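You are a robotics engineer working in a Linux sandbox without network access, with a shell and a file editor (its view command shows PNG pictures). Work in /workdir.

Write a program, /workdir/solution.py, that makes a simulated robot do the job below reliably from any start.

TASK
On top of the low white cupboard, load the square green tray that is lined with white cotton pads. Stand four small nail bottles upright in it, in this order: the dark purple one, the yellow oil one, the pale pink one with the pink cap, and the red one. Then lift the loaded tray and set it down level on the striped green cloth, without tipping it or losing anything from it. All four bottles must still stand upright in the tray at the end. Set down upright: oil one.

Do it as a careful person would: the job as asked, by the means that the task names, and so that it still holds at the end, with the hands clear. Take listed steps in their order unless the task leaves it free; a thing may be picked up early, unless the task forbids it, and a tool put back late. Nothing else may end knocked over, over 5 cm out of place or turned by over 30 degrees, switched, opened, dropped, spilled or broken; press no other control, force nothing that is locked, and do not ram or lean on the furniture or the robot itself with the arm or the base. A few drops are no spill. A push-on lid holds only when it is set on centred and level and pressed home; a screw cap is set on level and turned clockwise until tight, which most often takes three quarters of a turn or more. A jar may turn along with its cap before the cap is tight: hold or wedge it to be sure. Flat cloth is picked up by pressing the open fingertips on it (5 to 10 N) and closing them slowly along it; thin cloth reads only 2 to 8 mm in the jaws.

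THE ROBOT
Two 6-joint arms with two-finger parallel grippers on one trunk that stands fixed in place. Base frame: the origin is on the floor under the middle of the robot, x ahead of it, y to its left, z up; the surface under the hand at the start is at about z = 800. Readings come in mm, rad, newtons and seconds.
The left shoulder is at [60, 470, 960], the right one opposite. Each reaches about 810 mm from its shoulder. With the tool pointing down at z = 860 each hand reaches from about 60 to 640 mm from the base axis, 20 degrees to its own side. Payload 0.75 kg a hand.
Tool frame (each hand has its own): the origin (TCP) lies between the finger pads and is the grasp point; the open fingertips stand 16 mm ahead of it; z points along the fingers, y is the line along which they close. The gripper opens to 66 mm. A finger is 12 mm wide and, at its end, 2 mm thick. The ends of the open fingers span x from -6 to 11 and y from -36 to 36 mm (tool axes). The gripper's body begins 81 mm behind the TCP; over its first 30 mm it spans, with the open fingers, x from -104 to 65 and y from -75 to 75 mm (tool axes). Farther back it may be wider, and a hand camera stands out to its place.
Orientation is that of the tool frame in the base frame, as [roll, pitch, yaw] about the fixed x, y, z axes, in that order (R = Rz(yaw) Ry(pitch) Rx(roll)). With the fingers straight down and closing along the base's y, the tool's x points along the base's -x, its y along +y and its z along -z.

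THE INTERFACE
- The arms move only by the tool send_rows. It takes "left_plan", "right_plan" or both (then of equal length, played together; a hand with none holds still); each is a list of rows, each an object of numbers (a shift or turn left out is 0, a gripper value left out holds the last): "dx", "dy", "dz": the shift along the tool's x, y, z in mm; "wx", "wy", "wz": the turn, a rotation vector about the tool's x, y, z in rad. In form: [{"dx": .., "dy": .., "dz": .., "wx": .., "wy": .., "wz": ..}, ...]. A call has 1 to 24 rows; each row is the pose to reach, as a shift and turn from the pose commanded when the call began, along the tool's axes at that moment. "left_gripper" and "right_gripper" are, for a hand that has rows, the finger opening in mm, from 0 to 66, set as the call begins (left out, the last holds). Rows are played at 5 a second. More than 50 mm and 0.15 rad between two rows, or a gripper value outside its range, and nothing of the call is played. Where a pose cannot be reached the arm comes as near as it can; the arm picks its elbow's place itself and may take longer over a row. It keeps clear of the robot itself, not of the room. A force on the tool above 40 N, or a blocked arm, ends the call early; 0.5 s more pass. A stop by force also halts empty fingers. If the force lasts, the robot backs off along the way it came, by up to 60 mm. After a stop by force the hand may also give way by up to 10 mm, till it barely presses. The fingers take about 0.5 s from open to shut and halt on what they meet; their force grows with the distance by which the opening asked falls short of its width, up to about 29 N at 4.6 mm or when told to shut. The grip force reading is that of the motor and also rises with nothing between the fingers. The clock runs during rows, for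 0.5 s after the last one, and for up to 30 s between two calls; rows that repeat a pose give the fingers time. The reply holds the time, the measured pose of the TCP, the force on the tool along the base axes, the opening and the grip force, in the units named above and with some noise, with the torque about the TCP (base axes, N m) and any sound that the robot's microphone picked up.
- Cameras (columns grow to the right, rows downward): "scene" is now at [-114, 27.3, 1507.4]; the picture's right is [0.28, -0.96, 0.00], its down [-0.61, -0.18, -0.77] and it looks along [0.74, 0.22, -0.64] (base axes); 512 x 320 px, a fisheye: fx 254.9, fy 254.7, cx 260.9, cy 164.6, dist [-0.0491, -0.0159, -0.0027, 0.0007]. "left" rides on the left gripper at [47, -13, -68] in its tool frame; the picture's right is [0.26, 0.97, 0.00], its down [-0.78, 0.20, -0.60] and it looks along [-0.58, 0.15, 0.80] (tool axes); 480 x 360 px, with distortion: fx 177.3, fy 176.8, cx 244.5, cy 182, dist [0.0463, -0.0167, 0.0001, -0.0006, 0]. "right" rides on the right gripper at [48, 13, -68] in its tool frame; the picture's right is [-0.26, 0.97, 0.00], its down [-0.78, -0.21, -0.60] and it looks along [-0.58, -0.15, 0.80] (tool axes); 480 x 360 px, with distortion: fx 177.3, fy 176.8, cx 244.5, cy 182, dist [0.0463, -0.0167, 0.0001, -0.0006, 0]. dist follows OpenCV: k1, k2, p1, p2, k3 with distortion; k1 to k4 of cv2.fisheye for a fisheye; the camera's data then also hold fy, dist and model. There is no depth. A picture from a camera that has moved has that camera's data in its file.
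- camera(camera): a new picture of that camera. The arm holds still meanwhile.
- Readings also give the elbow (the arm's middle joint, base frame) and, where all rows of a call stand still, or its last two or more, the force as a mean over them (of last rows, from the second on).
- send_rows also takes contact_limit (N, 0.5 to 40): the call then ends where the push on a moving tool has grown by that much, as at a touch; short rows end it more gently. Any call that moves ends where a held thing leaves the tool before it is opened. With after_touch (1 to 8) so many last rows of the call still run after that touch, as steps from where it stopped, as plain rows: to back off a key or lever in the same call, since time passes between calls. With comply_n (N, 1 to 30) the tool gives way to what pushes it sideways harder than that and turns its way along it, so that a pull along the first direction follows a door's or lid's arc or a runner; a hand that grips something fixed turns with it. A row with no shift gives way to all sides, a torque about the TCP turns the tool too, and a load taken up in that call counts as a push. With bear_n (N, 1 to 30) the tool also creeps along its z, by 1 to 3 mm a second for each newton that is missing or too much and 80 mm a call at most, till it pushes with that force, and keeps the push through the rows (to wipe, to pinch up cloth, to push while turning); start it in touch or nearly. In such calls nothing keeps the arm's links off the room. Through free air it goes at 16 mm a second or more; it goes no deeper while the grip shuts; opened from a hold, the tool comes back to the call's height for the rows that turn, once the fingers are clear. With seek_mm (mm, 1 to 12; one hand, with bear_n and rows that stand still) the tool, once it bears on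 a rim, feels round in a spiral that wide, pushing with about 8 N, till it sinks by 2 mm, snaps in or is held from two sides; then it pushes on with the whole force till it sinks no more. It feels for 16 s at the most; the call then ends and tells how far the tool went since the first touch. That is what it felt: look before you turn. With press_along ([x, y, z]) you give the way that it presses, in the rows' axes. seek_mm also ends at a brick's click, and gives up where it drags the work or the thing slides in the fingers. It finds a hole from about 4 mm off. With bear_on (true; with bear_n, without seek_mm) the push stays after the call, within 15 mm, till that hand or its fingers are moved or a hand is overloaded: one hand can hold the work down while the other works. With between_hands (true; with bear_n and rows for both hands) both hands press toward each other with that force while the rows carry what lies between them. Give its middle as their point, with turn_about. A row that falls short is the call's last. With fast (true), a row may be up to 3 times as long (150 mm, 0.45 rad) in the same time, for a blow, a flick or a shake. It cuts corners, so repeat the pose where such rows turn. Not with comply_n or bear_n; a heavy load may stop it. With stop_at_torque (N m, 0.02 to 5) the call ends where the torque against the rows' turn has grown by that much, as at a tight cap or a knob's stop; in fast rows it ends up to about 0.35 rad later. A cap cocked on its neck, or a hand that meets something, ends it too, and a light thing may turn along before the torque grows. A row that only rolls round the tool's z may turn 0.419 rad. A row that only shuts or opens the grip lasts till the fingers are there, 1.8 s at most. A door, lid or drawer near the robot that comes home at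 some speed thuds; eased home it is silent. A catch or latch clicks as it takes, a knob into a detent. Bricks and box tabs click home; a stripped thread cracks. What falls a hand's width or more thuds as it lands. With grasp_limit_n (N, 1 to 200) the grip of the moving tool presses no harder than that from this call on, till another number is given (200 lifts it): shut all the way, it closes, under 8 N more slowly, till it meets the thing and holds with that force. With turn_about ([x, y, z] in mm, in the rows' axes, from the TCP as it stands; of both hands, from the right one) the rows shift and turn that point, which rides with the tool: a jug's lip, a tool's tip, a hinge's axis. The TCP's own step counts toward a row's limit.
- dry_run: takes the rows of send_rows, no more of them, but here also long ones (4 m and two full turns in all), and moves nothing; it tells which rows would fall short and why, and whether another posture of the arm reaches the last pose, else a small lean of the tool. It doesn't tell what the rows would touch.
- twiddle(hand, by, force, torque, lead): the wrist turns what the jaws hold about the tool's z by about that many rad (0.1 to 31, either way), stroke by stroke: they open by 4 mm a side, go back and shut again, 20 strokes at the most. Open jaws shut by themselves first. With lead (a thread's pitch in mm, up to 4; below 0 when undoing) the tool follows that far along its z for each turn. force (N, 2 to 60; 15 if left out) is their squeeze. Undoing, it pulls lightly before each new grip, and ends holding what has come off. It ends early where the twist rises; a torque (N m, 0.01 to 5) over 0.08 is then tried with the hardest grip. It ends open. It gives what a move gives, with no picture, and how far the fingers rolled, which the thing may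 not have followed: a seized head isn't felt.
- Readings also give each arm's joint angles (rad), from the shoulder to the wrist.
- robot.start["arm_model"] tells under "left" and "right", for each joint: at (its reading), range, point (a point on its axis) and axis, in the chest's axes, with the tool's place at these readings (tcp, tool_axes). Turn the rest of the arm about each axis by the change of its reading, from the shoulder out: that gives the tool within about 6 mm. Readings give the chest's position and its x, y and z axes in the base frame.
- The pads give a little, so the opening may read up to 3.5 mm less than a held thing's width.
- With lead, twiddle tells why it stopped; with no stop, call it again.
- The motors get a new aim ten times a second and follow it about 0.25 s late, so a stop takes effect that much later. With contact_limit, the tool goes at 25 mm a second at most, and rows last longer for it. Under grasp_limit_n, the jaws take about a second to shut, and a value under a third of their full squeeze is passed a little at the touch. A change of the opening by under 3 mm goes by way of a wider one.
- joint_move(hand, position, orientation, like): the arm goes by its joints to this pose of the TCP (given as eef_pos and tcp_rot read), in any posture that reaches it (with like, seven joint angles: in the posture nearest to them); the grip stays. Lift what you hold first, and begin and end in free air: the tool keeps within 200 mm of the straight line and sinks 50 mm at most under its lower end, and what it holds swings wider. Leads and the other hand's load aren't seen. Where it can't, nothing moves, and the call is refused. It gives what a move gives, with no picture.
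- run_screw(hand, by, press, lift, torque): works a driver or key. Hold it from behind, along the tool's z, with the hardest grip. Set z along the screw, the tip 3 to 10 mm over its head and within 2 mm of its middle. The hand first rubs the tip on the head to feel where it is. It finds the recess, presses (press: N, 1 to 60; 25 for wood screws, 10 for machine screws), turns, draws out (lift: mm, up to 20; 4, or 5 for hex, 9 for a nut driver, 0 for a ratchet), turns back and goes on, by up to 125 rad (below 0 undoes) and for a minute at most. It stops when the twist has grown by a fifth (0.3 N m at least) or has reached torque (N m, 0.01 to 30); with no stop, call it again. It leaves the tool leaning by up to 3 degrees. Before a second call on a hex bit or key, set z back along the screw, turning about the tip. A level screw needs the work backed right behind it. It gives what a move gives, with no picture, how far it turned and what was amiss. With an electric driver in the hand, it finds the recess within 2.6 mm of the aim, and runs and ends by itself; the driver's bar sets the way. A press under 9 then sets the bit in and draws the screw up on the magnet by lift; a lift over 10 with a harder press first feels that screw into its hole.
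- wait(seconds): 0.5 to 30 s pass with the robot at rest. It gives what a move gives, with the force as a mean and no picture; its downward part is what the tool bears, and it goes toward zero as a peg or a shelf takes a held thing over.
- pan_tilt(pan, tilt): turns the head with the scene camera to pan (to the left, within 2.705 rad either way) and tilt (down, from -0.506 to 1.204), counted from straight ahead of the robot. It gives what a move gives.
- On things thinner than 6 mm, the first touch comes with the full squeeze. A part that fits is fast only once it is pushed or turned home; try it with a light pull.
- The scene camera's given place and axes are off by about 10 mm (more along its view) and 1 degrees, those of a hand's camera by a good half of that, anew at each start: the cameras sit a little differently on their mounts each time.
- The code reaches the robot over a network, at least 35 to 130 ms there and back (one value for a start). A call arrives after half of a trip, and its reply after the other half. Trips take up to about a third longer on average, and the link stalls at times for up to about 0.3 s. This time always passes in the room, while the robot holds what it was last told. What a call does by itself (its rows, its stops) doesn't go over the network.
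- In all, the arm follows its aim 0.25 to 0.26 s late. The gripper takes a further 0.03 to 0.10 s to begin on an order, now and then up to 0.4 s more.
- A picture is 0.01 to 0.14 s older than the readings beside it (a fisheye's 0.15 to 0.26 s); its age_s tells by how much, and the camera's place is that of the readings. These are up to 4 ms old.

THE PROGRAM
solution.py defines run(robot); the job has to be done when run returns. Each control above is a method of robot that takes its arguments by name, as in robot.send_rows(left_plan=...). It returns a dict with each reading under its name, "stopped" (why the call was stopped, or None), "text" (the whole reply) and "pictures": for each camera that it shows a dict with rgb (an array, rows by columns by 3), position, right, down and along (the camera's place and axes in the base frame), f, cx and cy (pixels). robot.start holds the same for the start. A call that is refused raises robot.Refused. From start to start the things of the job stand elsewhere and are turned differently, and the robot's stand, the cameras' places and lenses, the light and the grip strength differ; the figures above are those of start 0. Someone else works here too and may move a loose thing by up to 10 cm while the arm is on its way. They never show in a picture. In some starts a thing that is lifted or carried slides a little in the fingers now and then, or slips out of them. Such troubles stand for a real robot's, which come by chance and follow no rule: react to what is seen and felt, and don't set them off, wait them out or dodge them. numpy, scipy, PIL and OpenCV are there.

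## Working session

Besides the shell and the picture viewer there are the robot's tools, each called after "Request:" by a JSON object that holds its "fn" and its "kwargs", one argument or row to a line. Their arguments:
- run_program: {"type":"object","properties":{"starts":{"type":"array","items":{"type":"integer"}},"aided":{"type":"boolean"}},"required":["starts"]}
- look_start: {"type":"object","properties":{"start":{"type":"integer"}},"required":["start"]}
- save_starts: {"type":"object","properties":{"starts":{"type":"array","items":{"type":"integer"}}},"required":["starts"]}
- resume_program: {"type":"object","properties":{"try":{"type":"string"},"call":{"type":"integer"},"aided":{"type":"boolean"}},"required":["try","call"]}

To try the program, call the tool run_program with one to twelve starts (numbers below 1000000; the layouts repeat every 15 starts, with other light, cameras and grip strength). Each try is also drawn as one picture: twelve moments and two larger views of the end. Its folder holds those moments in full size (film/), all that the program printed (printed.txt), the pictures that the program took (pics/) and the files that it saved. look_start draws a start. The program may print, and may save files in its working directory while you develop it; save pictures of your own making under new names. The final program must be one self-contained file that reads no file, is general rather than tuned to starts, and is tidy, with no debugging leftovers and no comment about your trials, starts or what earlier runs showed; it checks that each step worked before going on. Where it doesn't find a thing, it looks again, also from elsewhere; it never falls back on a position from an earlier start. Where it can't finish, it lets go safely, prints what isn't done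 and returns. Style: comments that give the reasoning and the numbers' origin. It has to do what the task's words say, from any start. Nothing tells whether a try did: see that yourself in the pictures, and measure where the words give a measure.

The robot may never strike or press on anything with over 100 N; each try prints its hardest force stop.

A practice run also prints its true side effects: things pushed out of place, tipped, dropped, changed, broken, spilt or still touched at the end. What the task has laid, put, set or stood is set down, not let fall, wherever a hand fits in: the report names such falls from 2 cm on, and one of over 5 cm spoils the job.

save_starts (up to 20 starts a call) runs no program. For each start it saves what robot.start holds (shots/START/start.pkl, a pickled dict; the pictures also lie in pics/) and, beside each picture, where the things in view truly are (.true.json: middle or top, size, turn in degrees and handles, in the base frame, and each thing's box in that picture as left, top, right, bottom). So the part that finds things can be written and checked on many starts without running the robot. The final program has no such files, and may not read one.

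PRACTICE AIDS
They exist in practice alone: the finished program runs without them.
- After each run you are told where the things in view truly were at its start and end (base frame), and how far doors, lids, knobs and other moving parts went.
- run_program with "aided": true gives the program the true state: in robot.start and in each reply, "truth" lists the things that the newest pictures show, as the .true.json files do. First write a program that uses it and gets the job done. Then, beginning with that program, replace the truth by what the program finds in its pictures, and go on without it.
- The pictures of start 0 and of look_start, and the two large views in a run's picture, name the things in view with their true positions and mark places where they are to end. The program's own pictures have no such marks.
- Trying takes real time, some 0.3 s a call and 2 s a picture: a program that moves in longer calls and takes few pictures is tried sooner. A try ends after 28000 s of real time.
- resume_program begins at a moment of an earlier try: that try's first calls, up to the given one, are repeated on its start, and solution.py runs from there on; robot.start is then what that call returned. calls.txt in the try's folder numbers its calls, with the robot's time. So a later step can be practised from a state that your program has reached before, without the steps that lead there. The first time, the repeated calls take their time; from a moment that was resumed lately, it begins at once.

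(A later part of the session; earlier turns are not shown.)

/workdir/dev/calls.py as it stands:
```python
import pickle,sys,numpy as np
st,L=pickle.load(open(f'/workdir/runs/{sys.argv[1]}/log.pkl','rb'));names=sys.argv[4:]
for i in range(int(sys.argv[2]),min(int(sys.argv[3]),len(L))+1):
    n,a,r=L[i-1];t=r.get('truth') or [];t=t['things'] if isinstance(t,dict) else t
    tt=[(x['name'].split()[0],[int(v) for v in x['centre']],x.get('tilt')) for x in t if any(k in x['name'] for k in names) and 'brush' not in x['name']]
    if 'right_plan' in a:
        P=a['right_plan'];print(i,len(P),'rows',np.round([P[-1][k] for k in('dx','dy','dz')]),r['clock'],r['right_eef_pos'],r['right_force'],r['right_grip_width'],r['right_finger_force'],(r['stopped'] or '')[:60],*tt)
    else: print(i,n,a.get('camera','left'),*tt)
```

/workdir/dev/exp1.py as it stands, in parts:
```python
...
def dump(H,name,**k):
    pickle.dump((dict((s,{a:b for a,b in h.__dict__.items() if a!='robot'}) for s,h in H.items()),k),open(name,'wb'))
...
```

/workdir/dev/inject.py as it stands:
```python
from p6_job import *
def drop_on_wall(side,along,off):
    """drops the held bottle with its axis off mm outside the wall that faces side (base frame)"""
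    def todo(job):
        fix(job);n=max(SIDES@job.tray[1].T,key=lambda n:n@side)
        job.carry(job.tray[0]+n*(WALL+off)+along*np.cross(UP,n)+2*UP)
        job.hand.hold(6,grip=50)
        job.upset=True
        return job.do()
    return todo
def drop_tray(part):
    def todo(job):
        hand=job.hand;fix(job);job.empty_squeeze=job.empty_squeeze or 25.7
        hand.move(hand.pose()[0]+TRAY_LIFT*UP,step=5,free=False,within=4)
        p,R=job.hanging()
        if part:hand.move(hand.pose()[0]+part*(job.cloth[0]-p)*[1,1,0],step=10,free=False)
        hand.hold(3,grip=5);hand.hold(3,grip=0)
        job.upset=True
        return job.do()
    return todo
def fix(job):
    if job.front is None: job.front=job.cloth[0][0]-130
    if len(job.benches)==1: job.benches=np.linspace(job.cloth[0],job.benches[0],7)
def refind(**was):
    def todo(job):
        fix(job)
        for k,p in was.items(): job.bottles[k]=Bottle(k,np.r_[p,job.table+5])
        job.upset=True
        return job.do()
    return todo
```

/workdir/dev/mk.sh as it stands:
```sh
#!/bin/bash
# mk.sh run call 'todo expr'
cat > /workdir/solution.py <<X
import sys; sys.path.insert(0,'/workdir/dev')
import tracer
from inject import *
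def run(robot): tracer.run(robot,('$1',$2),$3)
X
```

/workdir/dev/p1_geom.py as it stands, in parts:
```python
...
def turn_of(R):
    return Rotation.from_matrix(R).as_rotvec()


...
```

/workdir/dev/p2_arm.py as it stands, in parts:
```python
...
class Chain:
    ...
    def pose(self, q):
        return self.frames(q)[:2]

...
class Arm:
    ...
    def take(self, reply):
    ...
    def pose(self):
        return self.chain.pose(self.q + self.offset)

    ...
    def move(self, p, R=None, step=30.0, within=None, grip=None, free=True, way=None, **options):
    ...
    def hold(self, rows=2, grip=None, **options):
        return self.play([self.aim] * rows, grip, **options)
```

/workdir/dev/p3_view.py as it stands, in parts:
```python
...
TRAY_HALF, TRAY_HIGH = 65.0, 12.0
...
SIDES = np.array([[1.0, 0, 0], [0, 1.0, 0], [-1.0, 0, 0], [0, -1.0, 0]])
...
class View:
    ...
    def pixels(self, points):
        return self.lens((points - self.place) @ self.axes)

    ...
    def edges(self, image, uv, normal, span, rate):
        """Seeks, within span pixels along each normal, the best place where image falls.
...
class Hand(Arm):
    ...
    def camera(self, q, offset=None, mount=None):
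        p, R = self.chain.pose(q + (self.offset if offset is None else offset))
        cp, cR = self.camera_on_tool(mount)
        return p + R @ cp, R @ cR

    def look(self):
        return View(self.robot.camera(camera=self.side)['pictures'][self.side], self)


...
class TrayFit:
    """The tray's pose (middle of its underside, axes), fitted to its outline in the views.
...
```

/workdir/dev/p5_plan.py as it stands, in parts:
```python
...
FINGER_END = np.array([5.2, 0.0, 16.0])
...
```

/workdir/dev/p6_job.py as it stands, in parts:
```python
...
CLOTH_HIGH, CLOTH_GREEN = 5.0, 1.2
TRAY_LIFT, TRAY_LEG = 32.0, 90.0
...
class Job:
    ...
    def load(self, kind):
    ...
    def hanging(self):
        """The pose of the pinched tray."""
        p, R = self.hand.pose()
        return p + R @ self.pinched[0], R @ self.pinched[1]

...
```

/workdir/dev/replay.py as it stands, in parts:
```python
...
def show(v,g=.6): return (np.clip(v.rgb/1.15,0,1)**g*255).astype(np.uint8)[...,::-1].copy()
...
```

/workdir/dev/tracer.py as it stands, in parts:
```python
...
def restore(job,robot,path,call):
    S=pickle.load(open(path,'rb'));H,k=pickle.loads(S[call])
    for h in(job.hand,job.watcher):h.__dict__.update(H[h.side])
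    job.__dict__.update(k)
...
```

```bash
cd /workdir/dev; cat ../runs/023_start17/trace.txt | cut -c1-260; python3 calls.py 023_start17 5 133 'cotton pad tray' plum | grep rows| cut -c1-230 | head -70
```

```text
6 283s free_hand
18 307s survey tray (5.3,-2.4,-4.0) cloth (5.0,-3.0,0.0) (5.2,-1.0,-1.5) (4.6,-1.1,-2.4) (6.6,-2.9,-1.0) (6.8,-1.2,-0.9) 4 False true (418.0,-140.0,804.0) tilt 3 yaw -89.0
25 323s survey tray (5.2,0.3,-4.0) cloth (5.0,-3.0,0.0) (5.2,-0.3,-1.3) (4.4,-1.2,-1.9) (6.9,-1.8,-0.9) (6.7,-0.7,-0.8) 4 False true (418.0,-140.0,804.0) tilt 3 yaw -89.0
38 348s pinch tip (429.7,-201.9,6.8) 0.4 (-3.0,-1.4,0.0) true (418.0,-137.0,805.0) tilt 0 yaw -88.0
40 352s tray_in_hand tip (428.8,-202.8,35.3) 0.6 true (417.0,-138.0,833.0) tilt 1 yaw -88.0 [1, 1, 2, 1] True (8.6,-3.0,-1.6) (-1.6,-0.9,0.0)
43 356s tray_in_hand tip (430.8,-259.5,35.4) 0.6 true (419.0,-195.0,834.0) tilt 1 yaw -88.0 [1, 1, 1, 1] True (9.6,-2.7,-2.5) (-1.1,-5.1,0.0)
46 tray_in_hand MISHAP the tray sags in the fingers
53 380s free_hand
63 398s survey tray (4.6,-0.4,0.0) cloth (5.0,1.0,0.0) (4.0,-0.7,-1.9) (2.9,-1.1,-1.2) (5.1,-1.0,-0.8) (6.0,-0.7,-1.5) 4 True true (424.0,-248.0,805.0) tilt 0 yaw -89.0
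72 415s survey tray (4.7,-0.4,0.0) cloth (5.0,1.0,0.0) (4.0,-0.7,-1.9) (3.5,-0.6,-1.5) (5.9,-1.0,-1.1) (6.2,-0.7,-1.5) 4 True true (424.0,-248.0,805.0) tilt 0 yaw -89.0
79 pinch MISHAP the tray is not under the hand
80 432s free_hand
90 450s survey tray (4.4,-0.3,0.0) cloth (2.0,1.0,0.0) (3.9,-0.6,-1.9) (3.0,-0.5,-1.5) (5.3,-0.8,-1.1) (5.7,-0.7,-1.6) 4 True true (424.0,-248.0,805.0) tilt 0 yaw -89.0
99 467s survey tray (4.7,-0.2,0.0) cloth (5.0,1.0,0.0) (4.3,-0.5,-1.9) (3.4,-0.6,-1.6) (5.2,-0.9,-1.2) (6.4,-0.4,-1.7) 4 True true (424.0,-248.0,805.0) tilt 0 yaw -89.0
112 493s pinch tip (433.9,-309.7,6.4) 0.4 (4.0,1.8,3.6) true (424.0,-245.0,805.0) tilt 1 yaw -89.0
114 496s tray_in_hand tip (433.0,-309.0,35.3) 0.4 true (423.0,-244.0,833.0) tilt 0 yaw -89.0 [1, 1, 1, 0] True (8.7,-2.0,1.7) (-1.7,-1.5,0.0)
133 536s survey tray (5.1,-1.1,0.0) cloth (5.0,1.0,0.0) (4.4,-0.6,-1.3) (3.9,-0.9,-1.3) (6.2,-1.0,-1.2) (5.3,-0.4,-1.4) 4 True true (422.0,-242.0,805.0) tilt 0 yaw -89.0
RESULT True
5 3 rows [0. 0. 0.] 279.6 [423.3, -205.2, 845.4] [1.7, 0.6, -3.3] 0.0 25.7  ('plum', [384, -93, 826], 4) ('cotton', [418, -140, 810], 3)
6 16 rows [ -2.  -1. -70.] 283.4 [424.3, -204.3, 916.6] [1.8, 2.6, 0.0] 0.0 25.8  ('plum', [384, -93, 826], 4) ('cotton', [418, -140, 810], 3)
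7 send_rows left ('plum', [384, -93, 826], 4) ('cotton', [418, -140, 810], 3)
9 13 rows [ 80.  42. -65.] 288.2 [342.8, -164.5, 983.6] [0.8, 0.8, -0.5] 65.9 0.0  ('plum', [384, -93, 826], 4) ('cotton', [418, -140, 810], 3)
11 18 rows [-20. -65.  18.] 292.6 [387.5, -218.6, 977.1] [4.0, 1.5, 0.5] 65.9 0.0  ('plum', [384, -93, 826], 4) ('cotton', [418, -140, 810], 3)
13 11 rows [-24.  23.  29.] 297.0 [377.1, -179.8, 957.4] [-2.5, -3.2, -3.1] 65.9 0.0  ('plum', [384, -93, 826], 4) ('cotton', [418, -140, 810], 3)
15 12 rows [ -5. -29.   4.] 301.8 [400.9, -195.4, 955.0] [-0.3, 0.1, -1.5] 65.9 0.1  ('plum', [384, -93, 826], 4) ('cotton', [418, -140, 810], 3)
17 16 rows [  78.   21. -154.] 307.2 [344.8, -306.2, 1079.8] [4.2, 1.3, 2.5] 65.9 0.1  ('plum', [384, -93, 826], 4) ('cotton', [418, -140, 810], 3)
20 15 rows [-35. 126. 109.] 312.8 [341.1, -164.2, 982.0] [1.8, 5.1, -0.1] 65.9 0.0  ('plum', [384, -93, 826], 4) ('cotton', [418, -140, 810], 3)
22 18 rows [-20. -65.  18.] 317.2 [384.8, -219.5, 977.3] [3.4, 3.7, 1.7] 65.9 0.0  ('plum', [384, -93, 826], 4) ('cotton', [418, -140, 810], 3)
24 16 rows [  50.    4. -132.] 322.6 [344.0, -308.9, 1081.1] [3.9, 2.2, 2.1] 65.9 0.0  ('plum', [384, -93, 826], 4) ('cotton', [418, -140, 810], 3)
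26 17 rows [-72.  54. 181.] 327.3 [429.6, -203.7, 927.3] [-7.3, -6.1, -4.4] 0.0 24.9  ('plum', [384, -93, 826], 4) ('cotton', [418, -140, 810], 3)
27 send_rows left ('plum', [384, -93, 826], 4) ('cotton', [418, -140, 810], 3)
29 5 rows [-0.  0. -0.] 331.8 [430.2, -203.2, 927.4] [0.9, 0.1, -2.4] 12.9 0.1  ('plum', [384, -93, 826], 4) ('cotton', [418, -140, 810], 3)
30 12 rows [ 1.  2. 45.] 334.8 [429.7, -203.1, 883.5] [-2.1, -3.2, -2.8] 12.9 0.0  ('plum', [384, -93, 826], 4) ('cotton', [418, -140, 810], 3)
33 11 rows [ 1.  2. 42.] 339.2 [429.8, -201.7, 840.9] [10.4, 8.2, -0.8] 12.9 0.2  ('plum', [384, -93, 826], 4) ('cotton', [418, -140, 810], 3)
34 5 rows [ 0. -0. -0.] 340.8 [428.1, -202.5, 841.0] [2.2, 1.1, -1.1] 12.9 0.0  ('plum', [384, -93, 826], 4) ('cotton', [418, -140, 810], 3)
35 9 rows [ 0.  0. 14.] 343.2 [429.4, -202.2, 826.7] [6.1, 4.8, -0.8] 12.9 0.1  ('plum', [384, -93, 826], 4) ('cotton', [418, -140, 810], 3)
36 3 rows [0. 0. 0.] 344.5 [429.5, -202.1, 826.5] [10.1, 6.4, -0.2] 6.1 0.1  ('plum', [384, -93, 826], 4) ('cotton', [418, -139, 810], 3)
37 8 rows [0. 0. 7.] 346.6 [429.5, -202.5, 822.1] [-7.4, -4.9, 1.0] 6.1 0.0  ('plum', [384, -94, 828], 1) ('cotton', [418, -140, 810], 1)
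38 5 rows [0. 0. 0.] 348.4 [430.2, -202.0, 822.1] [-3.0, -1.4, 0.0] 0.4 33.1  ('plum', [383, -94, 830], 0) ('cotton', [418, -137, 811], 0)
39 15 rows [ -3.  -0. -35.] 352.0 [429.8, -203.0, 850.5] [1.8, 1.9, -4.7] 0.6 32.9  ('plum', [383, -94, 857], 1) ('cotton', [417, -138, 839], 1)
41 14 rows [  1. -59.   3.] 355.5 [431.8, -260.1, 850.6] [8.5, 5.9, -2.4] 0.6 33.0  ('plum', [385, -151, 860], 1) ('cotton', [419, -195, 840], 1)
42 send_rows left ('plum', [385, -151, 860], 1) ('cotton', [419, -195, 840], 1)
44 14 rows [  1. -57.   4.] 361.0 [434.5, -316.2, 846.6] [0.2, -0.1, -4.9] 0.4 32.8  ('plum', [393, -207, 863], 6) ('cotton', [424, -250, 839], 6)
45 send_rows left ('plum', [393, -207, 864], 7) ('cotton', [424, -250, 839], 6)
47 13 rows [-2.  1. 17.] 366.3 [434.2, -314.8, 830.0] [-3.3, 0.6, -3.0] 0.4 33.0  ('plum', [395, -205, 854], 11) ('cotton', [423, -248, 826], 12)
48 9 rows [-2. -1. 11.] 368.7 [436.3, -314.6, 823.6] [2.6, 2.0, 2.5] 0.4 33.2  ('plum', [394, -207, 845], 7) ('cotton', [424, -248, 819], 7)
49 4 rows [0. 0. 0.] 370.2 [436.8, -314.1, 823.8] [5.8, 2.2, 1.7] 4.8 0.1  ('plum', [388, -202, 830], 1) ('cotton', [424, -247, 811], 0)
50 8 rows [ 0.  3. -9.] 372.4 [436.0, -313.0, 829.3] [-6.6, -2.2, -3.0] 4.8 0.4  ('plum', [388, -202, 830], 0) ('cotton', [423, -247, 811], 0)
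51 3 rows [0. 0. 0.] 373.6 [436.4, -312.9, 829.4] [5.0, 3.5, -2.3] 9.5 0.1  ('plum', [388, -202, 830], 1) ('cotton', [424, -248, 811], 0)
52 10 rows [  3.   1. -19.] 376.2 [436.7, -312.5, 848.8] [-0.2, 0.0, -3.1] 9.5 0.0  ('plum', [388, -202, 830], 1) ('cotton', [424, -248, 811], 0)
53 18 rows [ 12.   6. -85.] 380.4 [439.5, -314.3, 935.2] [-1.4, -0.8, -1.4] 9.5 0.1  ('plum', [388, -202, 830], 1) ('cotton', [424, -248, 811], 0)
54 send_rows left ('plum', [388, -202, 830], 1) ('cotton', [424, -248, 811], 0)
56 12 rows [ 87.  56. -50.] 387.0 [351.9, -256.9, 982.9] [6.3, 6.4, 0.4] 65.9 0.0  ('plum', [388, -202, 830], 1) ('cotton', [424, -248, 811], 0)
58 18 rows [-19. -65.  18.] 391.3 [381.7, -319.5, 977.6] [0.7, 1.4, 0.2] 65.9 0.2  ('plum', [388, -202, 830], 1) ('cotton', [424, -248, 811], 0)
60 13 rows [ -29.   37. -101.] 394.6 [342.1, -309.1, 1081.0] [-0.6, 1.7, -1.9] 65.9 0.1  ('plum', [388, -202, 830], 1) ('cotton', [424, -248, 811], 0)
62 13 rows [-10. -50.   8.] 398.2 [379.0, -347.3, 1078.2] [0.1, -1.0, -2.7] 65.9 0.1  ('plum', [388, -202, 830], 1) ('cotton', [424, -248, 811], 0)
65 23 rows [-31.  76. 108.] 404.2 [344.6, -256.8, 983.6] [0.2, -0.6, -3.1] 65.9 0.1  ('plum', [388, -202, 830], 1) ('cotton', [424, -248, 811], 0)
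67 18 rows [-18. -65.  18.] 408.5 [376.4, -317.7, 978.3] [3.0, 1.7, 0.7] 65.9 0.1  ('plum', [388, -202, 830], 1) ('cotton', [424, -248, 811], 0)
69 13 rows [-34.  31. -98.] 411.8 [346.6, -307.9, 1081.7] [-1.0, -1.5, -3.9] 65.9 0.0  ('plum', [388, -202, 830], 1) ('cotton', [424, -248, 811], 0)
71 13 rows [-10. -50.   8.] 415.4 [381.2, -344.4, 1078.8] [-6.7, 0.4, -7.5] 65.9 0.0  ('plum', [388, -202, 830], 1) ('cotton', [424, -248, 811], 0)
73 22 rows [ -7. -28. 159.] 421.1 [434.1, -312.3, 928.1] [-9.2, -4.1, -4.3] 0.0 22.2  ('plum', [388, -202, 830], 1) ('cotton', [424, -248, 811], 0)
74 send_rows left ('plum', [388, -202, 830], 1) ('cotton', [424, -248, 811], 0)
76 5 rows [-0. -0.  0.] 426.4 [435.4, -311.8, 928.9] [0.4, 0.7, -0.4] 12.9 0.0  ('plum', [388, -202, 830], 1) ('cotton', [424, -248, 811], 0)
77 12 rows [ 1.  2. 45.] 429.4 [433.9, -311.4, 882.0] [1.2, 0.6, -2.5] 12.9 0.1  ('plum', [388, -202, 830], 1) ('cotton', [424, -248, 811], 0)
80 10 rows [ -0.  -1. -35.] 432.2 [433.5, -310.8, 917.9] [-1.9, -0.5, -0.2] 12.9 0.1  ('plum', [388, -202, 830], 1) ('cotton', [424, -248, 811], 0)
81 send_rows left ('plum', [388, -202, 830], 1) ('cotton', [424, -248, 811], 0)
83 11 rows [ 82.  56. -67.] 438.6 [349.4, -257.2, 983.2] [-0.5, -1.0, -4.1] 65.9 0.0  ('plum', [388, -202, 830], 1) ('cotton', [424, -248, 811], 0)
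85 18 rows [-18. -66.  19.] 442.9 [379.9, -318.6, 977.6] [0.3, 0.7, -1.3] 65.9 0.1  ('plum', [388, -202, 830], 1) ('cotton', [424, -248, 811], 0)
87 13 rows [-33.  35. -99.] 446.2 [346.9, -307.4, 1082.2] [2.2, -1.7, -0.9] 65.9 0.0  ('plum', [388, -202, 830], 1) ('cotton', [424, -248, 811], 0)
89 12 rows [-10. -50.   8.] 449.7 [382.6, -344.4, 1079.0] [0.6, -0.8, -2.3] 65.9 0.1  ('plum', [388, -202, 830], 1) ('cotton', [424, -248, 811], 0)
92 23 rows [-27.  77. 106.] 455.6 [344.6, -257.0, 984.0] [-1.2, -2.9, -2.1] 65.9 0.0  ('plum', [388, -202, 830], 1) ('cotton', [424, -248, 811], 0)
94 18 rows [-18. -66.  19.] 459.9 [375.4, -317.8, 976.6] [-0.6, -1.0, -1.6] 65.9 0.0  ('plum', [388, -202, 830], 1) ('cotton', [424, -248, 811], 0)
96 13 rows [-33.  32. -99.] 463.2 [343.2, -307.5, 1081.7] [-1.4, -0.2, -2.2] 65.9 0.1  ('plum', [388, -202, 830], 1) ('cotton', [424, -248, 811], 0)
98 13 rows [-10. -50.   8.] 466.8 [378.9, -344.2, 1078.1] [-1.1, 1.0, -2.8] 65.9 0.0  ('plum', [388, -202, 830], 1) ('cotton', [424, -248, 811], 0)
100 21 rows [ -9. -30. 159.] 472.4 [434.8, -311.0, 927.0] [1.6, 0.8, -2.0] 0.0 24.8  ('plum', [388, -202, 830], 1) ('cotton', [424, -248, 811], 0)
101 send_rows left ('plum', [388, -202, 830], 1) ('cotton', [424, -248, 811], 0)
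103 5 rows [-0. -0. -0.] 477.6 [434.7, -310.7, 927.5] [2.4, 1.2, -1.8] 12.9 0.0  ('plum', [388, -202, 830], 1) ('cotton', [424, -248, 811], 0)
104 12 rows [ 1.  2. 45.] 480.6 [434.3, -311.3, 883.6] [-6.2, -3.4, -2.0] 12.9 0.1  ('plum', [388, -202, 830], 1) ('cotton', [424, -248, 811], 0)
107 11 rows [ 1.  2. 42.] 483.6 [433.4, -310.3, 840.8] [-2.1, -1.3, -2.9] 12.9 0.1  ('plum', [388, -202, 830], 1) ('cotton', [424, -248, 811], 0)
108 5 rows [-0. -0.  0.] 485.2 [433.6, -310.5, 840.8] [-2.1, -2.1, -2.4] 12.9 0.1  ('plum', [388, -202, 830], 1) ('cotton', [424, -248, 811], 0)
109 9 rows [ 0.  1. 14.] 487.5 [433.8, -309.5, 827.3] [0.3, 0.8, -2.1] 12.9 0.1  ('plum', [388, -202, 830], 1) ('cotton', [424, -248, 811], 0)
110 3 rows [0. 0. 0.] 488.9 [433.9, -309.5, 827.4] [0.4, -1.1, -3.3] 6.1 0.1  ('plum', [388, -202, 830], 1) ('cotton', [424, -247, 811], 0)
111 9 rows [0. 0. 7.] 491.3 [434.4, -309.2, 822.2] [4.9, 2.0, 3.4] 6.1 0.4  ('plum', [388, -201, 831], 0) ('cotton', [424, -247, 811], 1)
112 5 rows [0. 0. 0.] 492.9 [434.7, -309.4, 822.1] [4.0, 1.8, 3.6] 0.4 33.5  ('plum', [388, -201, 831], 0) ('cotton', [424, -245, 811], 1)
113 15 rows [ -2.   0. -34.] 496.5 [434.3, -309.2, 850.9] [5.7, 2.0, -5.0] 0.4 33.1  ('plum', [388, -200, 858], 1) ('cotton', [423, -244, 839], 0)
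115 11 rows [ 2.  1. 23.] 499.4 [432.7, -307.5, 829.7] [1.5, 0.7, -2.3] 0.4 33.1  ('plum', [386, -199, 839], 0) ('cotton', [422, -243, 819], 1)
116 10 rows [ 0.  0. 11.] 502.0 [433.5, -307.1, 821.2] [-4.4, -2.0, 0.6] 0.4 32.8  ('plum', [386, -199, 832], 1) ('cotton', [423, -242, 812], 2)
117 4 rows [0. 0. 0.] 503.4 [433.8, -306.8, 821.5] [-3.3, -1.3, 1.7] 4.9 0.3  ('plum', [386, -198, 831], 0) ('cotton', [422, -242, 811], 1)
```

```bash
cd /workdir/dev; cat replay.py; cat showrun.py; cat spy.py; ls ../runs/023_start17/pics | head -20; python3 - <<'E'
import pickle
S=pickle.load(open('/workdir/runs/023_start17/snaps.pkl','rb'));print(sorted(S))
E
```

```text
from p3_view import *
from exp1 import load
import pickle
np.set_printoptions(precision=2,suppress=True,linewidth=200)
def views(run,state,hands=None):
    """[(call, View, truth so far, tool pose)]"""
    st,L=pickle.load(open(f'/workdir/runs/{run}/log.pkl','rb'))
    H,k=load(None,f'/workdir/runs/{state}');T={};out=[]
    for h in H.values():
        try:h.take(st)
        except: pass
    for i,(n,a,r) in enumerate(L):
        if 'right_eef_pos' in r:
            for h in H.values():h.take(r)
        t=r.get('truth')
        for x in (t['things'] if isinstance(t,dict) else t or []):T[x['name']]=x
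        if n=='camera' and a['camera']!='scene':
            h=H[a['camera']];out.append((i+1,View(r['pictures'][h.side],h),dict(T),h.pose()))
    return out,H,k
def show(v,g=.6): return (np.clip(v.rgb/1.15,0,1)**g*255).astype(np.uint8)[...,::-1].copy()
NAMES=['plum polish bottle','cuticle oil bottle','pink gel bottle','red polish bottle']
from replay import *
import sys
run=sys.argv[1];want=[int(x) for x in sys.argv[2].split(',')];cols=int(sys.argv[3]);sc=float(sys.argv[4]) if len(sys.argv)>4 else 1
st,L=pickle.load(open(f'/workdir/runs/{run}/log.pkl','rb'));ims=[]
for c in want:
    while L[c-1][0]!='camera':c+=1
    n,a,r=L[c-1];im=show(View(r['pictures'][a['camera']]));im=cv2.resize(im,(int(480*sc),int(360*sc)),interpolation=cv2.INTER_AREA);cv2.putText(im,f'{c} {a["camera"]}',(3,14),0,.5,(0,0,255),1);ims.append(im)
while len(ims)%cols:ims.append(ims[0]*0)
cv2.imwrite('/workdir/view/a.png',np.vstack([np.hstack(ims[i:i+cols]) for i in range(0,len(ims),cols)]))
import pickle,numpy as np
np.set_printoptions(precision=2,suppress=True,linewidth=200)
class Spy:
    """logs every call and reply"""
    def __init__(s,robot,hide=False):
        s._r=robot;s.log=[];s.Refused=robot.Refused;s.start=robot.start
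        s.T={};s._t(robot.start)
    def _t(s,r):
        t=r.get('truth')
        if t:
            for x in (t['things'] if isinstance(t,dict) else t): s.T[x['name']]=x
    def __getattr__(s,n):
        f=getattr(s._r,n)
        def g(**k):
            r=f(**k);s._t(r);s.log.append((n,k,r));return r
        return g
    def save(s,name='log.pkl'): pickle.dump((s.start,s.log),open(name,'wb'))
189_left.json
189_left.png
191_right.json
191_right.png
193_right.json
193_right.png
196_right.json
196_right.png
198_right.json
198_right.png
200_right.json
200_right.png
201_left.json
201_left.png
204_right.json
204_right.png
206_right.json
206_right.png
208_right.json
208_right.png
[6, 18, 25, 38, 40, 43, 53, 63, 72, 80, 90, 99, 112, 114, 133]
```

```bash
cd /workdir; cat > solution.py <<'E'
import pickle
def run(robot):
    pickle.dump((robot.start,robot.camera(camera='right'),robot.camera(camera='left')),open('pp.pkl','wb'))
E
sed -n 185,196p runs/023_start17/calls.txt
```

```text
185 346.6 s send_rows
186 348.4 s send_rows
187 352.0 s send_rows
188 352.1 s camera
189 355.5 s send_rows
190 357.5 s send_rows
191 357.5 s camera
192 361.0 s send_rows
193 363.0 s send_rows
194 363.0 s camera
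195 366.3 s send_rows
196 368.7 s send_rows
```

Request:
{"fn": "resume_program", "kwargs": {
  "try": "runs/023_start17",
  "call": 193,
  "aided": true
}}

```text
start 17: the program ran to its end; ended at 363 s after 2 calls; force stops 0; side effects: none; picture: runs/024_start17/film.png
truly, at the start (base frame, mm): plum polish bottle middle [545.0, -90.0, 823.0], turned -90.0 degrees; pad tray top [411.0, -8.0, 804.0], turned -90.0 degrees; cuticle oil bottle middle [545.0, 10.0, 823.0], turned -90.0 degrees; pink gel bottle middle [500.0, 100.0, 823.0], turned -90.0 degrees; red polish bottle middle [390.0, 110.0, 823.0], turned -90.0 degrees; cotton pad tray middle [411.0, -8.0, 806.0], turned -90.0 degrees; small terry cloth middle [427.0, -252.0, 803.0], its own corners [[328.0, -148.0, 803.0], [322.0, -346.0, 803.0], [521.0, -352.0, 803.0], [527.0, -155.0, 803.0]], 100% lying open; spray bottle trigger middle [363.0, 310.0, 1025.0], turned to -0.0 degrees (shut 0.0, open 20.0); red polish brush middle [390.0, 110.0, 841.0], turned -90.0 degrees; spray bottle middle [400.0, 310.0, 935.0], turned 0.0 degrees; pink gel brush middle [500.0, 100.0, 841.0], turned -90.0 degrees; cotton pad middle [386.0, -42.0, 802.0], its own corners [[360.0, -13.0, 802.0], [361.0, -64.0, 802.0], [411.0, -70.0, 802.0], [410.0, -19.0, 802.0]], 100% lying open; cotton pad middle [385.0, 18.0, 802.0], its own corners [[361.0, 48.0, 802.0], [359.0, -2.0, 802.0], [409.0, -11.0, 802.0], [410.0, 39.0, 802.0]], 100% lying open; cotton pad middle [446.0, -41.0, 802.0], its own corners [[417.0, -15.0, 802.0], [423.0, -65.0, 802.0], [474.0, -66.0, 802.0], [468.0, -16.0, 802.0]], 100% lying open; plum polish brush middle [545.0, -90.0, 841.0], turned -90.0 degrees; cotton pad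 middle [445.0, 19.0, 802.0], its own corners [[418.0, 46.0, 802.0], [422.0, -4.0, 802.0], [472.0, -8.0, 802.0], [469.0, 43.0, 802.0]], 100% lying open
truly, at the end (base frame, mm): plum polish bottle middle [381.0, -90.0, 826.0], turned -73.0 degrees; pad tray top [416.0, -139.0, 808.0], turned -88.0 degrees; cuticle oil bottle middle [376.0, -160.0, 830.0], turned -80.0 degrees; pink gel bottle middle [452.0, -144.0, 829.0], turned -75.0 degrees; red polish bottle middle [446.0, -90.0, 826.0], turned -84.0 degrees; cotton pad tray middle [416.0, -139.0, 810.0], turned -88.0 degrees; small terry cloth middle [427.0, -252.0, 803.0], its own corners [[328.0, -148.0, 803.0], [322.0, -346.0, 803.0], [521.0, -352.0, 803.0], [527.0, -155.0, 803.0]], 100% lying open; cotton pad middle [451.0, -174.0, 808.0], its own corners [[422.0, -150.0, 806.0], [429.0, -198.0, 809.0], [479.0, -198.0, 809.0], [473.0, -149.0, 806.0]], 100% lying open; cotton pad middle [394.0, -177.0, 808.0], its own corners [[366.0, -151.0, 806.0], [372.0, -201.0, 809.0], [422.0, -201.0, 806.0], [416.0, -153.0, 806.0]], 100% lying open; cuticle oil brush middle [376.0, -159.0, 848.0], turned -80.0 degrees; pink gel brush middle [452.0, -142.0, 846.0], turned -75.0 degrees; cotton pad middle [390.0, -113.0, 804.0], its own corners [[365.0, -83.0, 802.0], [364.0, -134.0, 805.0], [414.0, -142.0, 806.0], [415.0, -91.0, 803.0]], 100% lying open; cotton pad middle [450.0, -108.0, 804.0], its own corners [[422.0, -82.0, 802.0], [427.0, -132.0, 805.0], [477.0, -134.0, 805.0], [472.0, -84.0, 803.0]], 100% lying open; red polish brush middle [446.0, -89.0, 844.0], turned -84.0 degrees; plum polish brush middle [381.0, -89.0, 844.0], turned -73.0 degrees; hand cream tube middle [620.0, -50.0, 865.0], turned 90.0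 degrees
truly, parts that move: spray bottle trigger turns from 0 (shut) to 20 (open) degrees: -0 at the start, -0 to -0 on the way, -0 at the end
```

Request:
{"fn": "resume_program", "kwargs": {
  "try": "runs/023_start17",
  "call": 187,
  "aided": true
}}

```text
start 17: the program ran to its end; ended at 352 s after 2 calls; force stops 0; side effects: pad tray is still touched; cotton pad is still touched; picture: runs/025_start17/film.png
truly, at the start (base frame, mm): plum polish bottle middle [545.0, -90.0, 823.0], turned -90.0 degrees; pad tray top [411.0, -8.0, 804.0], turned -90.0 degrees; cuticle oil bottle middle [545.0, 10.0, 823.0], turned -90.0 degrees; pink gel bottle middle [500.0, 100.0, 823.0], turned -90.0 degrees; red polish bottle middle [390.0, 110.0, 823.0], turned -90.0 degrees; cotton pad tray middle [411.0, -8.0, 806.0], turned -90.0 degrees; small terry cloth middle [427.0, -252.0, 803.0], its own corners [[328.0, -148.0, 803.0], [322.0, -346.0, 803.0], [521.0, -352.0, 803.0], [527.0, -155.0, 803.0]], 100% lying open; spray bottle trigger middle [363.0, 310.0, 1025.0], turned to -0.0 degrees (shut 0.0, open 20.0); red polish brush middle [390.0, 110.0, 841.0], turned -90.0 degrees; spray bottle middle [400.0, 310.0, 935.0], turned 0.0 degrees; pink gel brush middle [500.0, 100.0, 841.0], turned -90.0 degrees; cotton pad middle [386.0, -42.0, 802.0], its own corners [[360.0, -13.0, 802.0], [361.0, -64.0, 802.0], [411.0, -70.0, 802.0], [410.0, -19.0, 802.0]], 100% lying open; cotton pad middle [385.0, 18.0, 802.0], its own corners [[361.0, 48.0, 802.0], [359.0, -2.0, 802.0], [409.0, -11.0, 802.0], [410.0, 39.0, 802.0]], 100% lying open; cotton pad middle [446.0, -41.0, 802.0], its own corners [[417.0, -15.0, 802.0], [423.0, -65.0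, 802.0], [474.0, -66.0, 802.0], [468.0, -16.0, 802.0]], 100% lying open; plum polish brush middle [545.0, -90.0, 841.0], turned -90.0 degrees; cotton pad middle [445.0, 19.0, 802.0], its own corners [[418.0, 46.0, 802.0], [422.0, -4.0, 802.0], [472.0, -8.0, 802.0], [469.0, 43.0, 802.0]], 100% lying open
truly, at the end (base frame, mm): plum polish bottle middle [383.0, -94.0, 857.0], turned -75.0 degrees; pad tray top [417.0, -138.0, 837.0], turned -88.0 degrees; cuticle oil bottle middle [383.0, -158.0, 858.0], turned -76.0 degrees; pink gel bottle middle [458.0, -148.0, 858.0], turned -76.0 degrees; red polish bottle middle [449.0, -94.0, 857.0], turned -81.0 degrees; cotton pad tray middle [417.0, -138.0, 839.0], turned -88.0 degrees; small terry cloth middle [427.0, -252.0, 803.0], its own corners [[328.0, -148.0, 803.0], [322.0, -346.0, 803.0], [521.0, -352.0, 803.0], [527.0, -155.0, 803.0]], 100% lying open; cotton pad middle [454.0, -172.0, 835.0], its own corners [[425.0, -147.0, 835.0], [432.0, -197.0, 835.0], [482.0, -196.0, 835.0], [475.0, -147.0, 834.0]], 100% lying open; cotton pad middle [396.0, -176.0, 835.0], its own corners [[368.0, -150.0, 835.0], [374.0, -200.0, 836.0], [424.0, -201.0, 835.0], [419.0, -151.0, 835.0]], 100% lying open; pink gel brush middle [458.0, -147.0, 875.0], turned -76.0 degrees; cuticle oil brush middle [383.0, -158.0, 876.0], turned -76.0 degrees; cotton pad middle [392.0, -114.0, 834.0], its own corners [[367.0, -84.0, 834.0], [366.0, -135.0, 835.0], [416.0, -143.0, 835.0], [417.0, -92.0, 834.0]], 100% lying open; cotton pad middle [451.0, -109.0, 834.0], its own corners [[423.0, -83.0, 834.0], [429.0, -133.0, 834.0], [479.0, -135.0, 834.0], [474.0, -85.0, 834.0]], 100% lying open; red polish brush middle [449.0, -94.0, 875.0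], turned -81.0 degrees; plum polish brush middle [383.0, -94.0, 875.0], turned -75.0 degrees; spray bottle trigger middle [363.0, 310.0, 1025.0], turned to -0.0 degrees (shut 0.0, open 20.0)
truly, parts that move: spray bottle trigger turns from 0 (shut) to 20 (open) degrees: -0 at the start, -0 to -0 on the way, -0 at the end
```

```bash
cd /workdir/dev; cat > an30.py <<'E'
from p6_job import *
import pickle,tracer,sys
from replay import show
np.set_printoptions(precision=2,suppress=True,linewidth=200)
class R: pass
def job_at(run,call,root='018_start17'):
    r=R();r.start=pickle.load(open(f'/workdir/runs/{root}/log.pkl','rb'))[0]
    j=Job(r);tracer.restore(j,r,f'/workdir/runs/{run}/snaps.pkl',call);return j
def draw(v,p,Rm,im,c,s=2):
    cs=[p+Rm@(TRAY_HALF*(n+np.cross(UP,n))+UP*h) for h in(0,12) for n in SIDES]
    for a,b in [(0,1),(1,2),(2,3),(3,0),(4,5),(5,6),(6,7),(7,4)]:
        uv=v.pixels(np.linspace(cs[a],cs[b],30))
        for u in uv: cv2.circle(im,tuple(int(x) for x in (u+.5)*s),1,c,-1)
if __name__=='__main__':
    j=job_at('023_start17',40)
    st,a,b=pickle.load(open('/workdir/runs/025_start17/pp.pkl','rb'))
    j.hand.take(st);j.watcher.take(st)
    v=View(a['pictures']['right'],j.hand);im=cv2.resize(show(v,.5),None,fx=2,fy=2,interpolation=cv2.INTER_CUBIC);im0=im.copy()
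    draw(v,*j.hanging(),im,(0,0,255))
    j=job_at('023_start17',43);_,L=pickle.load(open('/workdir/runs/023_start17/log.pkl','rb'))
    j.hand.take(L[44][2]);j.watcher.take(L[44][2]);v=View(L[45][2]['pictures']['left'],j.watcher)
    (p,Rh),tray=j.hand.pose(),j.hanging()
    fit=TrayFit([v],*tray,spread=(2,2,2,.1,.1,.05),pivot=p+Rh@FINGER_END,ground=CLOTH_GREEN)
    print(fit.good,fit.counts,fit.expected,np.degrees(turn_of(fit.R@tray[1].T)),fit.p-tray[0])
    s=8;im2=cv2.resize(show(v,.7),None,fx=s,fy=s,interpolation=cv2.INTER_CUBIC);im3=im2.copy();draw(v,*tray,im2,(0,0,255),s);draw(v,fit.p,fit.R,im2,(255,0,0),s)
    for u in fit.edges[0][2]:cv2.circle(im2,tuple(int(x) for x in (u+.5)*s),2,(0,255,255),-1)
    c=(v.pixels(tray[0])*s).astype(int);cr=lambda im:im[c[1]-180:c[1]+180,c[0]-240:c[0]+240]
    cv2.imwrite('/workdir/view/a.png',np.vstack([im,np.hstack([cr(im3),cr(im2)])]))
E
python3 an30.py
```

```text
True [ 8 36 30  3] 140 [-2.3  -5.12 -0.72] [ 2.68 -0.14 -3.05]
```

View /workdir/view/a.png

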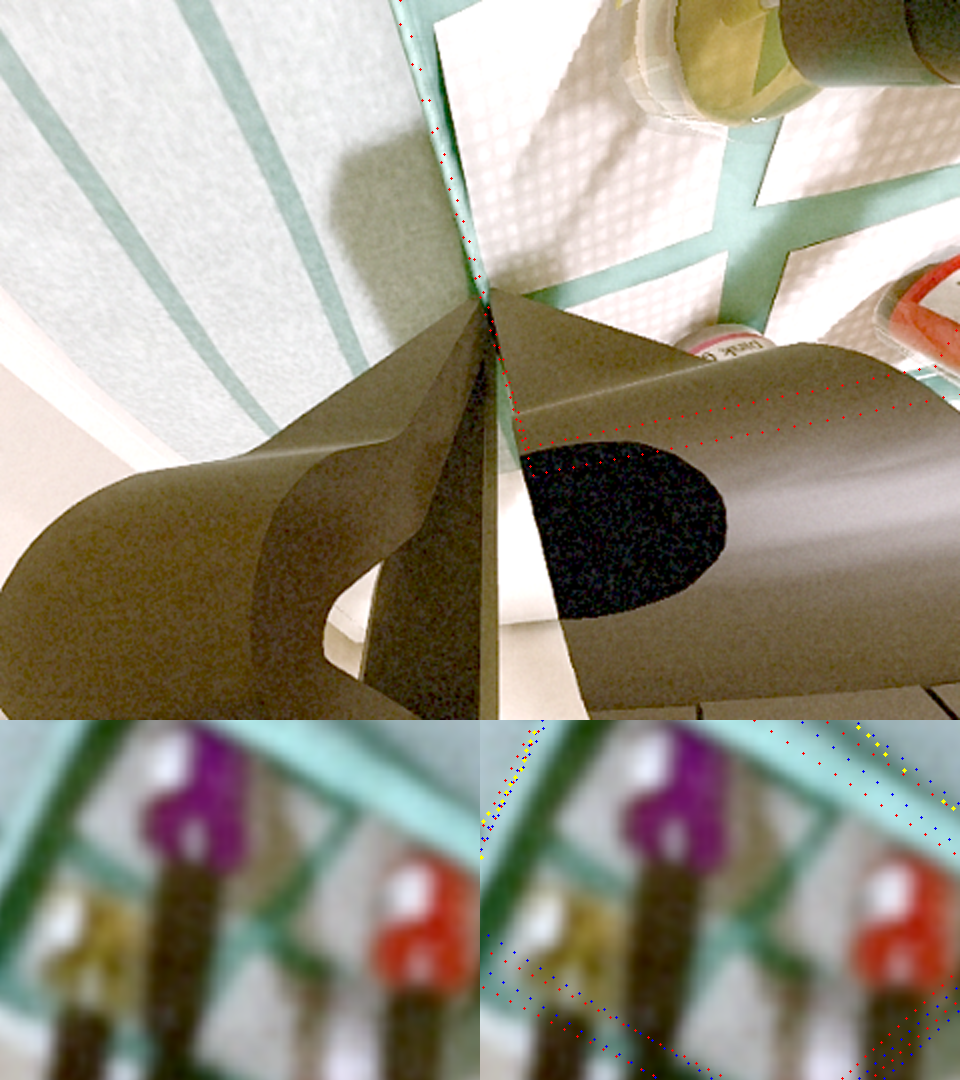

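```bash
cd /workdir/dev
python3 - <<'E'
import pickle,glob,numpy as np
for f in sorted(glob.glob('/workdir/runs/01[3478]_start*/log.pkl'))+['/workdir/runs/023_start17/log.pkl']:
    st,L=pickle.load(open(f,'rb'));g=None;W=[];S=[]
    for n,a,r in L:
        if 'right_gripper' in a:g=a['right_gripper']
        if g==0 and 'right_plan' in a and r['right_grip_width']<3:W.append(r['right_grip_width']);S.append(r['right_finger_force'])
    if W:print(f.split('/')[-2],sorted(set(W)),min(S),max(S),S[0],len(W))
E
```

```text
013_start2 [0.4] 31.7 32.4 32.1 6
013_start3 [0.3, 0.6] 29.1 30.2 29.2 5
014_start10 [0.4] 32.0 33.0 32.3 5
014_start11 [0.2, 0.5] 32.4 33.2 33.2 6
014_start4 [0.3] 32.8 33.1 32.9 5
014_start5 [0.0] 21.2 21.2 21.2 1
014_start6 [0.4, 0.6] 29.7 30.8 30.6 6
014_start7 [0.2, 0.4] 32.6 33.2 32.7 6
014_start8 [0.5] 32.3 33.3 32.9 5
014_start9 [0.2, 0.4] 32.6 33.2 32.6 5
017_start12 [0.5] 26.7 27.4 26.7 7
017_start13 [0.3, 0.4, 0.5, 0.6] 32.9 33.5 33.2 7
017_start16 [0.3] 31.6 32.6 31.9 7
017_start17 [0.4] 32.6 33.1 32.7 7
017_start19 [0.2, 0.5] 32.8 33.2 32.9 5
017_start20 [0.6] 26.7 27.2 27.1 6
017_start21 [0.5] 32.5 33.5 33.3 6
018_start14 [0.4] 28.6 29.4 29.3 7
018_start15 [0.5, 0.7] 22.6 23.3 22.6 8
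018_start17 [0.4] 32.0 33.2 32.6 8
023_start17 [0.0, 0.4, 0.6] 22.2 33.5 25.7 15
```

```bash
cd /workdir/dev; cat >> inject.py <<'E'
def sag_series():
    def todo(job):
        import pickle
        hand=job.hand;out=[];hand.hold(1)
        def shot():
            v=hand.look();out.append((v.picture,hand.q.copy(),hand.width,hand.squeeze,dict(hand.robot.T)))
        shot();hand.move(hand.pose()[0]+TRAY_LIFT*UP,step=5,free=False,within=4);shot()
        for part in(.5,1):
            p,R=job.hanging();hand.move(hand.pose()[0]+part*(job.cloth[0]-p)*[1,1,0],step=10,free=False);shot()
        for n in(20,16,13,11,9,7,5,3):
            hand.hold(4,grip=0,grasp_limit_n=n);shot()
        hand.hold(3,grip=5);hand.hold(3,grip=0,grasp_limit_n=200);shot()
        pickle.dump(out,open('series.pkl','wb'))
    return todo
E
./mk.sh 018_start17 148 'sag_series()'
```

```text
(no output)
```

Request:
{"fn": "resume_program", "kwargs": {
  "try": "runs/018_start17",
  "call": 148,
  "aided": true
}}

```text
start 17: the program ran to its end; ended at 297 s after 27 calls; force stops 0; side effects: none; picture: runs/026_start17/film.png
truly, at the start (base frame, mm): plum polish bottle middle [545.0, -90.0, 823.0], turned -90.0 degrees; pad tray top [411.0, -8.0, 804.0], turned -90.0 degrees; cuticle oil bottle middle [545.0, 10.0, 823.0], turned -90.0 degrees; pink gel bottle middle [500.0, 100.0, 823.0], turned -90.0 degrees; red polish bottle middle [390.0, 110.0, 823.0], turned -90.0 degrees; cotton pad tray middle [411.0, -8.0, 806.0], turned -90.0 degrees; small terry cloth middle [427.0, -252.0, 803.0], its own corners [[328.0, -148.0, 803.0], [322.0, -346.0, 803.0], [521.0, -352.0, 803.0], [527.0, -155.0, 803.0]], 100% lying open; spray bottle trigger middle [363.0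, 310.0, 1025.0], turned to -0.0 degrees (shut 0.0, open 20.0); red polish brush middle [390.0, 110.0, 841.0], turned -90.0 degrees; spray bottle middle [400.0, 310.0, 935.0], turned 0.0 degrees; pink gel brush middle [500.0, 100.0, 841.0], turned -90.0 degrees; cotton pad middle [386.0, -42.0, 802.0], its own corners [[360.0, -13.0, 802.0], [361.0, -64.0, 802.0], [411.0, -70.0, 802.0], [410.0, -19.0, 802.0]], 100% lying open; cotton pad middle [385.0, 18.0, 802.0], its own corners [[361.0, 48.0, 802.0], [359.0, -2.0, 802.0], [409.0, -11.0, 802.0], [410.0, 39.0, 802.0]], 100% lying open; cotton pad middle [446.0, -41.0, 802.0], its own corners [[417.0, -15.0, 802.0], [423.0, -65.0, 802.0], [474.0, -66.0, 802.0], [468.0, -16.0, 802.0]], 100% lying open; plum polish brush middle [545.0, -90.0, 841.0], turned -90.0 degrees; cotton pad middle [445.0, 19.0, 802.0], its own corners [[418.0, 46.0, 802.0], [422.0, -4.0, 802.0], [472.0, -8.0, 802.0], [469.0, 43.0, 802.0]], 100% lying open
truly, at the end (base frame, mm): plum polish bottle middle [392.0, -211.0, 830.0], turned -70.0 degrees; pad tray top [426.0, -248.0, 809.0], turned -89.0 degrees; cuticle oil bottle middle [393.0, -273.0, 830.0], turned -75.0 degrees; pink gel bottle middle [465.0, -261.0, 830.0], turned -79.0 degrees; red polish bottle middle [461.0, -211.0, 830.0], turned -92.0 degrees; cotton pad tray middle [426.0, -248.0, 811.0], turned -89.0 degrees; small terry cloth middle [427.0, -252.0, 803.0], its own corners [[328.0, -148.0, 803.0], [322.0, -346.0, 803.0], [521.0, -352.0, 803.0], [527.0, -155.0, 803.0]], 100% lying open; cotton pad middle [406.0, -287.0, 808.0], its own corners [[379.0, -263.0, 807.0], [385.0, -312.0, 809.0], [432.0, -310.0, 807.0], [429.0, -263.0, 807.0]], 100% lying open; cuticle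 oil brush middle [393.0, -273.0, 848.0], turned -75.0 degrees; cotton pad middle [461.0, -281.0, 807.0], its own corners [[433.0, -256.0, 807.0], [438.0, -306.0, 807.0], [489.0, -307.0, 807.0], [483.0, -257.0, 807.0]], 100% lying open; pink gel brush middle [465.0, -261.0, 848.0], turned -79.0 degrees; cotton pad middle [400.0, -223.0, 807.0], its own corners [[375.0, -194.0, 807.0], [374.0, -244.0, 807.0], [424.0, -253.0, 807.0], [425.0, -202.0, 807.0]], 100% lying open; cotton pad middle [460.0, -222.0, 807.0], its own corners [[432.0, -195.0, 807.0], [437.0, -245.0, 807.0], [488.0, -248.0, 807.0], [483.0, -198.0, 807.0]], 100% lying open; red polish brush middle [461.0, -211.0, 848.0], turned -92.0 degrees; plum polish brush middle [393.0, -211.0, 848.0], turned -70.0 degrees; spray bottle middle [400.0, 310.0, 935.0], turned 0.0 degrees
truly, parts that move: spray bottle trigger turns from 0 (shut) to 20 (open) degrees: -0 at the start, -0 to -0 on the way, -0 at the end
```

```bash
cd /workdir/dev; ./mk.sh 018_start15 154 'sag_series()'
```

```text
(no output)
```

Request:
{"fn": "resume_program", "kwargs": {
  "try": "runs/018_start15",
  "call": 154,
  "aided": true
}}

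```text
start 15: the program ran to its end; ended at 309 s after 27 calls; force stops 0; side effects: none; picture: runs/027_start15/film.png
truly, at the start (base frame, mm): plum polish bottle middle [545.0, -90.0, 823.0], turned -90.0 degrees; pad tray top [392.0, -63.0, 804.0], turned -7.0 degrees; cuticle oil bottle middle [545.0, 10.0, 823.0], turned -90.0 degrees; pink gel bottle middle [500.0, 100.0, 823.0], turned -90.0 degrees; red polish bottle middle [390.0, 110.0, 823.0], turned -90.0 degrees; cotton pad tray middle [392.0, -63.0, 806.0], turned -7.0 degrees; small terry cloth middle [427.0, -252.0, 803.0], its own corners [[328.0, -148.0, 803.0], [322.0, -346.0, 803.0], [521.0, -352.0, 803.0], [527.0, -155.0, 803.0]], 100% lying open; red polish brush middle [390.0, 110.0, 841.0], turned -90.0 degrees; spray bottle trigger middle [363.0, 310.0, 1025.0], turned to -0.0 degrees (shut 0.0, open 20.0); pink gel brush middle [500.0, 100.0, 841.0], turned -90.0 degrees; spray bottle middle [400.0, 310.0, 935.0], turned 0.0 degrees; cotton pad middle [370.0, -25.0, 802.0], its own corners [[339.0, -49.0, 802.0], [390.0, -52.0, 802.0], [400.0, -2.0, 802.0], [350.0, 1.0, 802.0]], 100% lying open; cotton pad middle [429.0, -33.0, 802.0], its own corners [[400.0, -58.0, 802.0], [450.0, -59.0, 802.0], [458.0, -8.0, 802.0], [408.0, -8.0, 802.0]], 100% lying open; cuticle oil brush middle [545.0, 10.0, 841.0], turned -90.0 degrees; cotton pad middle [362.0, -85.0, 802.0], its own corners [[330.0, -105.0, 802.0], [379.0, -114.0, 802.0], [395.0, -65.0, 802.0], [345.0, -57.0, 802.0]], 100% lying open; cotton pad middle [422.0, -93.0, 802.0], its own corners [[390.0, -115.0, 802.0], [440.0, -120.0, 802.0], [453.0, -71.0, 802.0], [403.0, -66.0, 802.0]], 100% lying open
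truly, at the end (base frame, mm): plum polish bottle middle [390.0, -261.0, 830.0], turned -76.0 degrees; pad tray top [430.0, -248.0, 809.0], turned -7.0 degrees; cuticle oil bottle middle [404.0, -209.0, 830.0], turned -77.0 degrees; pink gel bottle middle [470.0, -265.0, 830.0], turned -93.0 degrees; red polish bottle middle [469.0, -214.0, 830.0], turned -86.0 degrees; cotton pad tray middle [430.0, -248.0, 811.0], turned -7.0 degrees; small terry cloth middle [427.0, -252.0, 803.0], its own corners [[328.0, -148.0, 803.0], [322.0, -346.0, 803.0], [521.0, -352.0, 803.0], [527.0, -155.0, 803.0]], 100% lying open; cotton pad middle [461.0, -278.0, 807.0], its own corners [[429.0, -300.0, 807.0], [479.0, -305.0, 807.0], [492.0, -256.0, 807.0], [442.0, -251.0, 807.0]], 100% lying open; cotton pad middle [401.0, -271.0, 807.0], its own corners [[369.0, -292.0, 807.0], [419.0, -299.0, 807.0], [433.0, -251.0, 807.0], [384.0, -243.0, 807.0]], 100% lying open; pink gel brush middle [470.0, -265.0, 848.0], turned -93.0 degrees; plum polish brush middle [390.0, -261.0, 848.0], turned -76.0 degrees; cuticle oil brush middle [404.0, -209.0, 848.0], turned -77.0 degrees; red polish brush middle [469.0, -214.0, 848.0], turned -86.0 degrees; cotton pad middle [468.0, -218.0, 807.0], its own corners [[439.0, -243.0, 807.0], [489.0, -243.0, 807.0], [496.0, -193.0, 805.0], [446.0, -193.0, 807.0]], 100% lying open; cotton pad middle [408.0, -211.0, 807.0], its own corners [[378.0, -235.0, 807.0], [429.0, -237.0, 807.0], [439.0, -187.0, 807.0], [388.0, -185.0, 807.0]], 100% lying open; spray bottle middle [400.0, 310.0, 935.0], turned 0.0 degrees
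truly, parts that move: spray bottle trigger turns from 0 (shut) to 20 (open) degrees: -0 at the start, -0 to -0 on the way, -0 at the end; body lotion pump bottle pump slides from 0 (shut) to 13 (open) mm: -0 at the start, -0 to -0 on the way, -0 at the end
```

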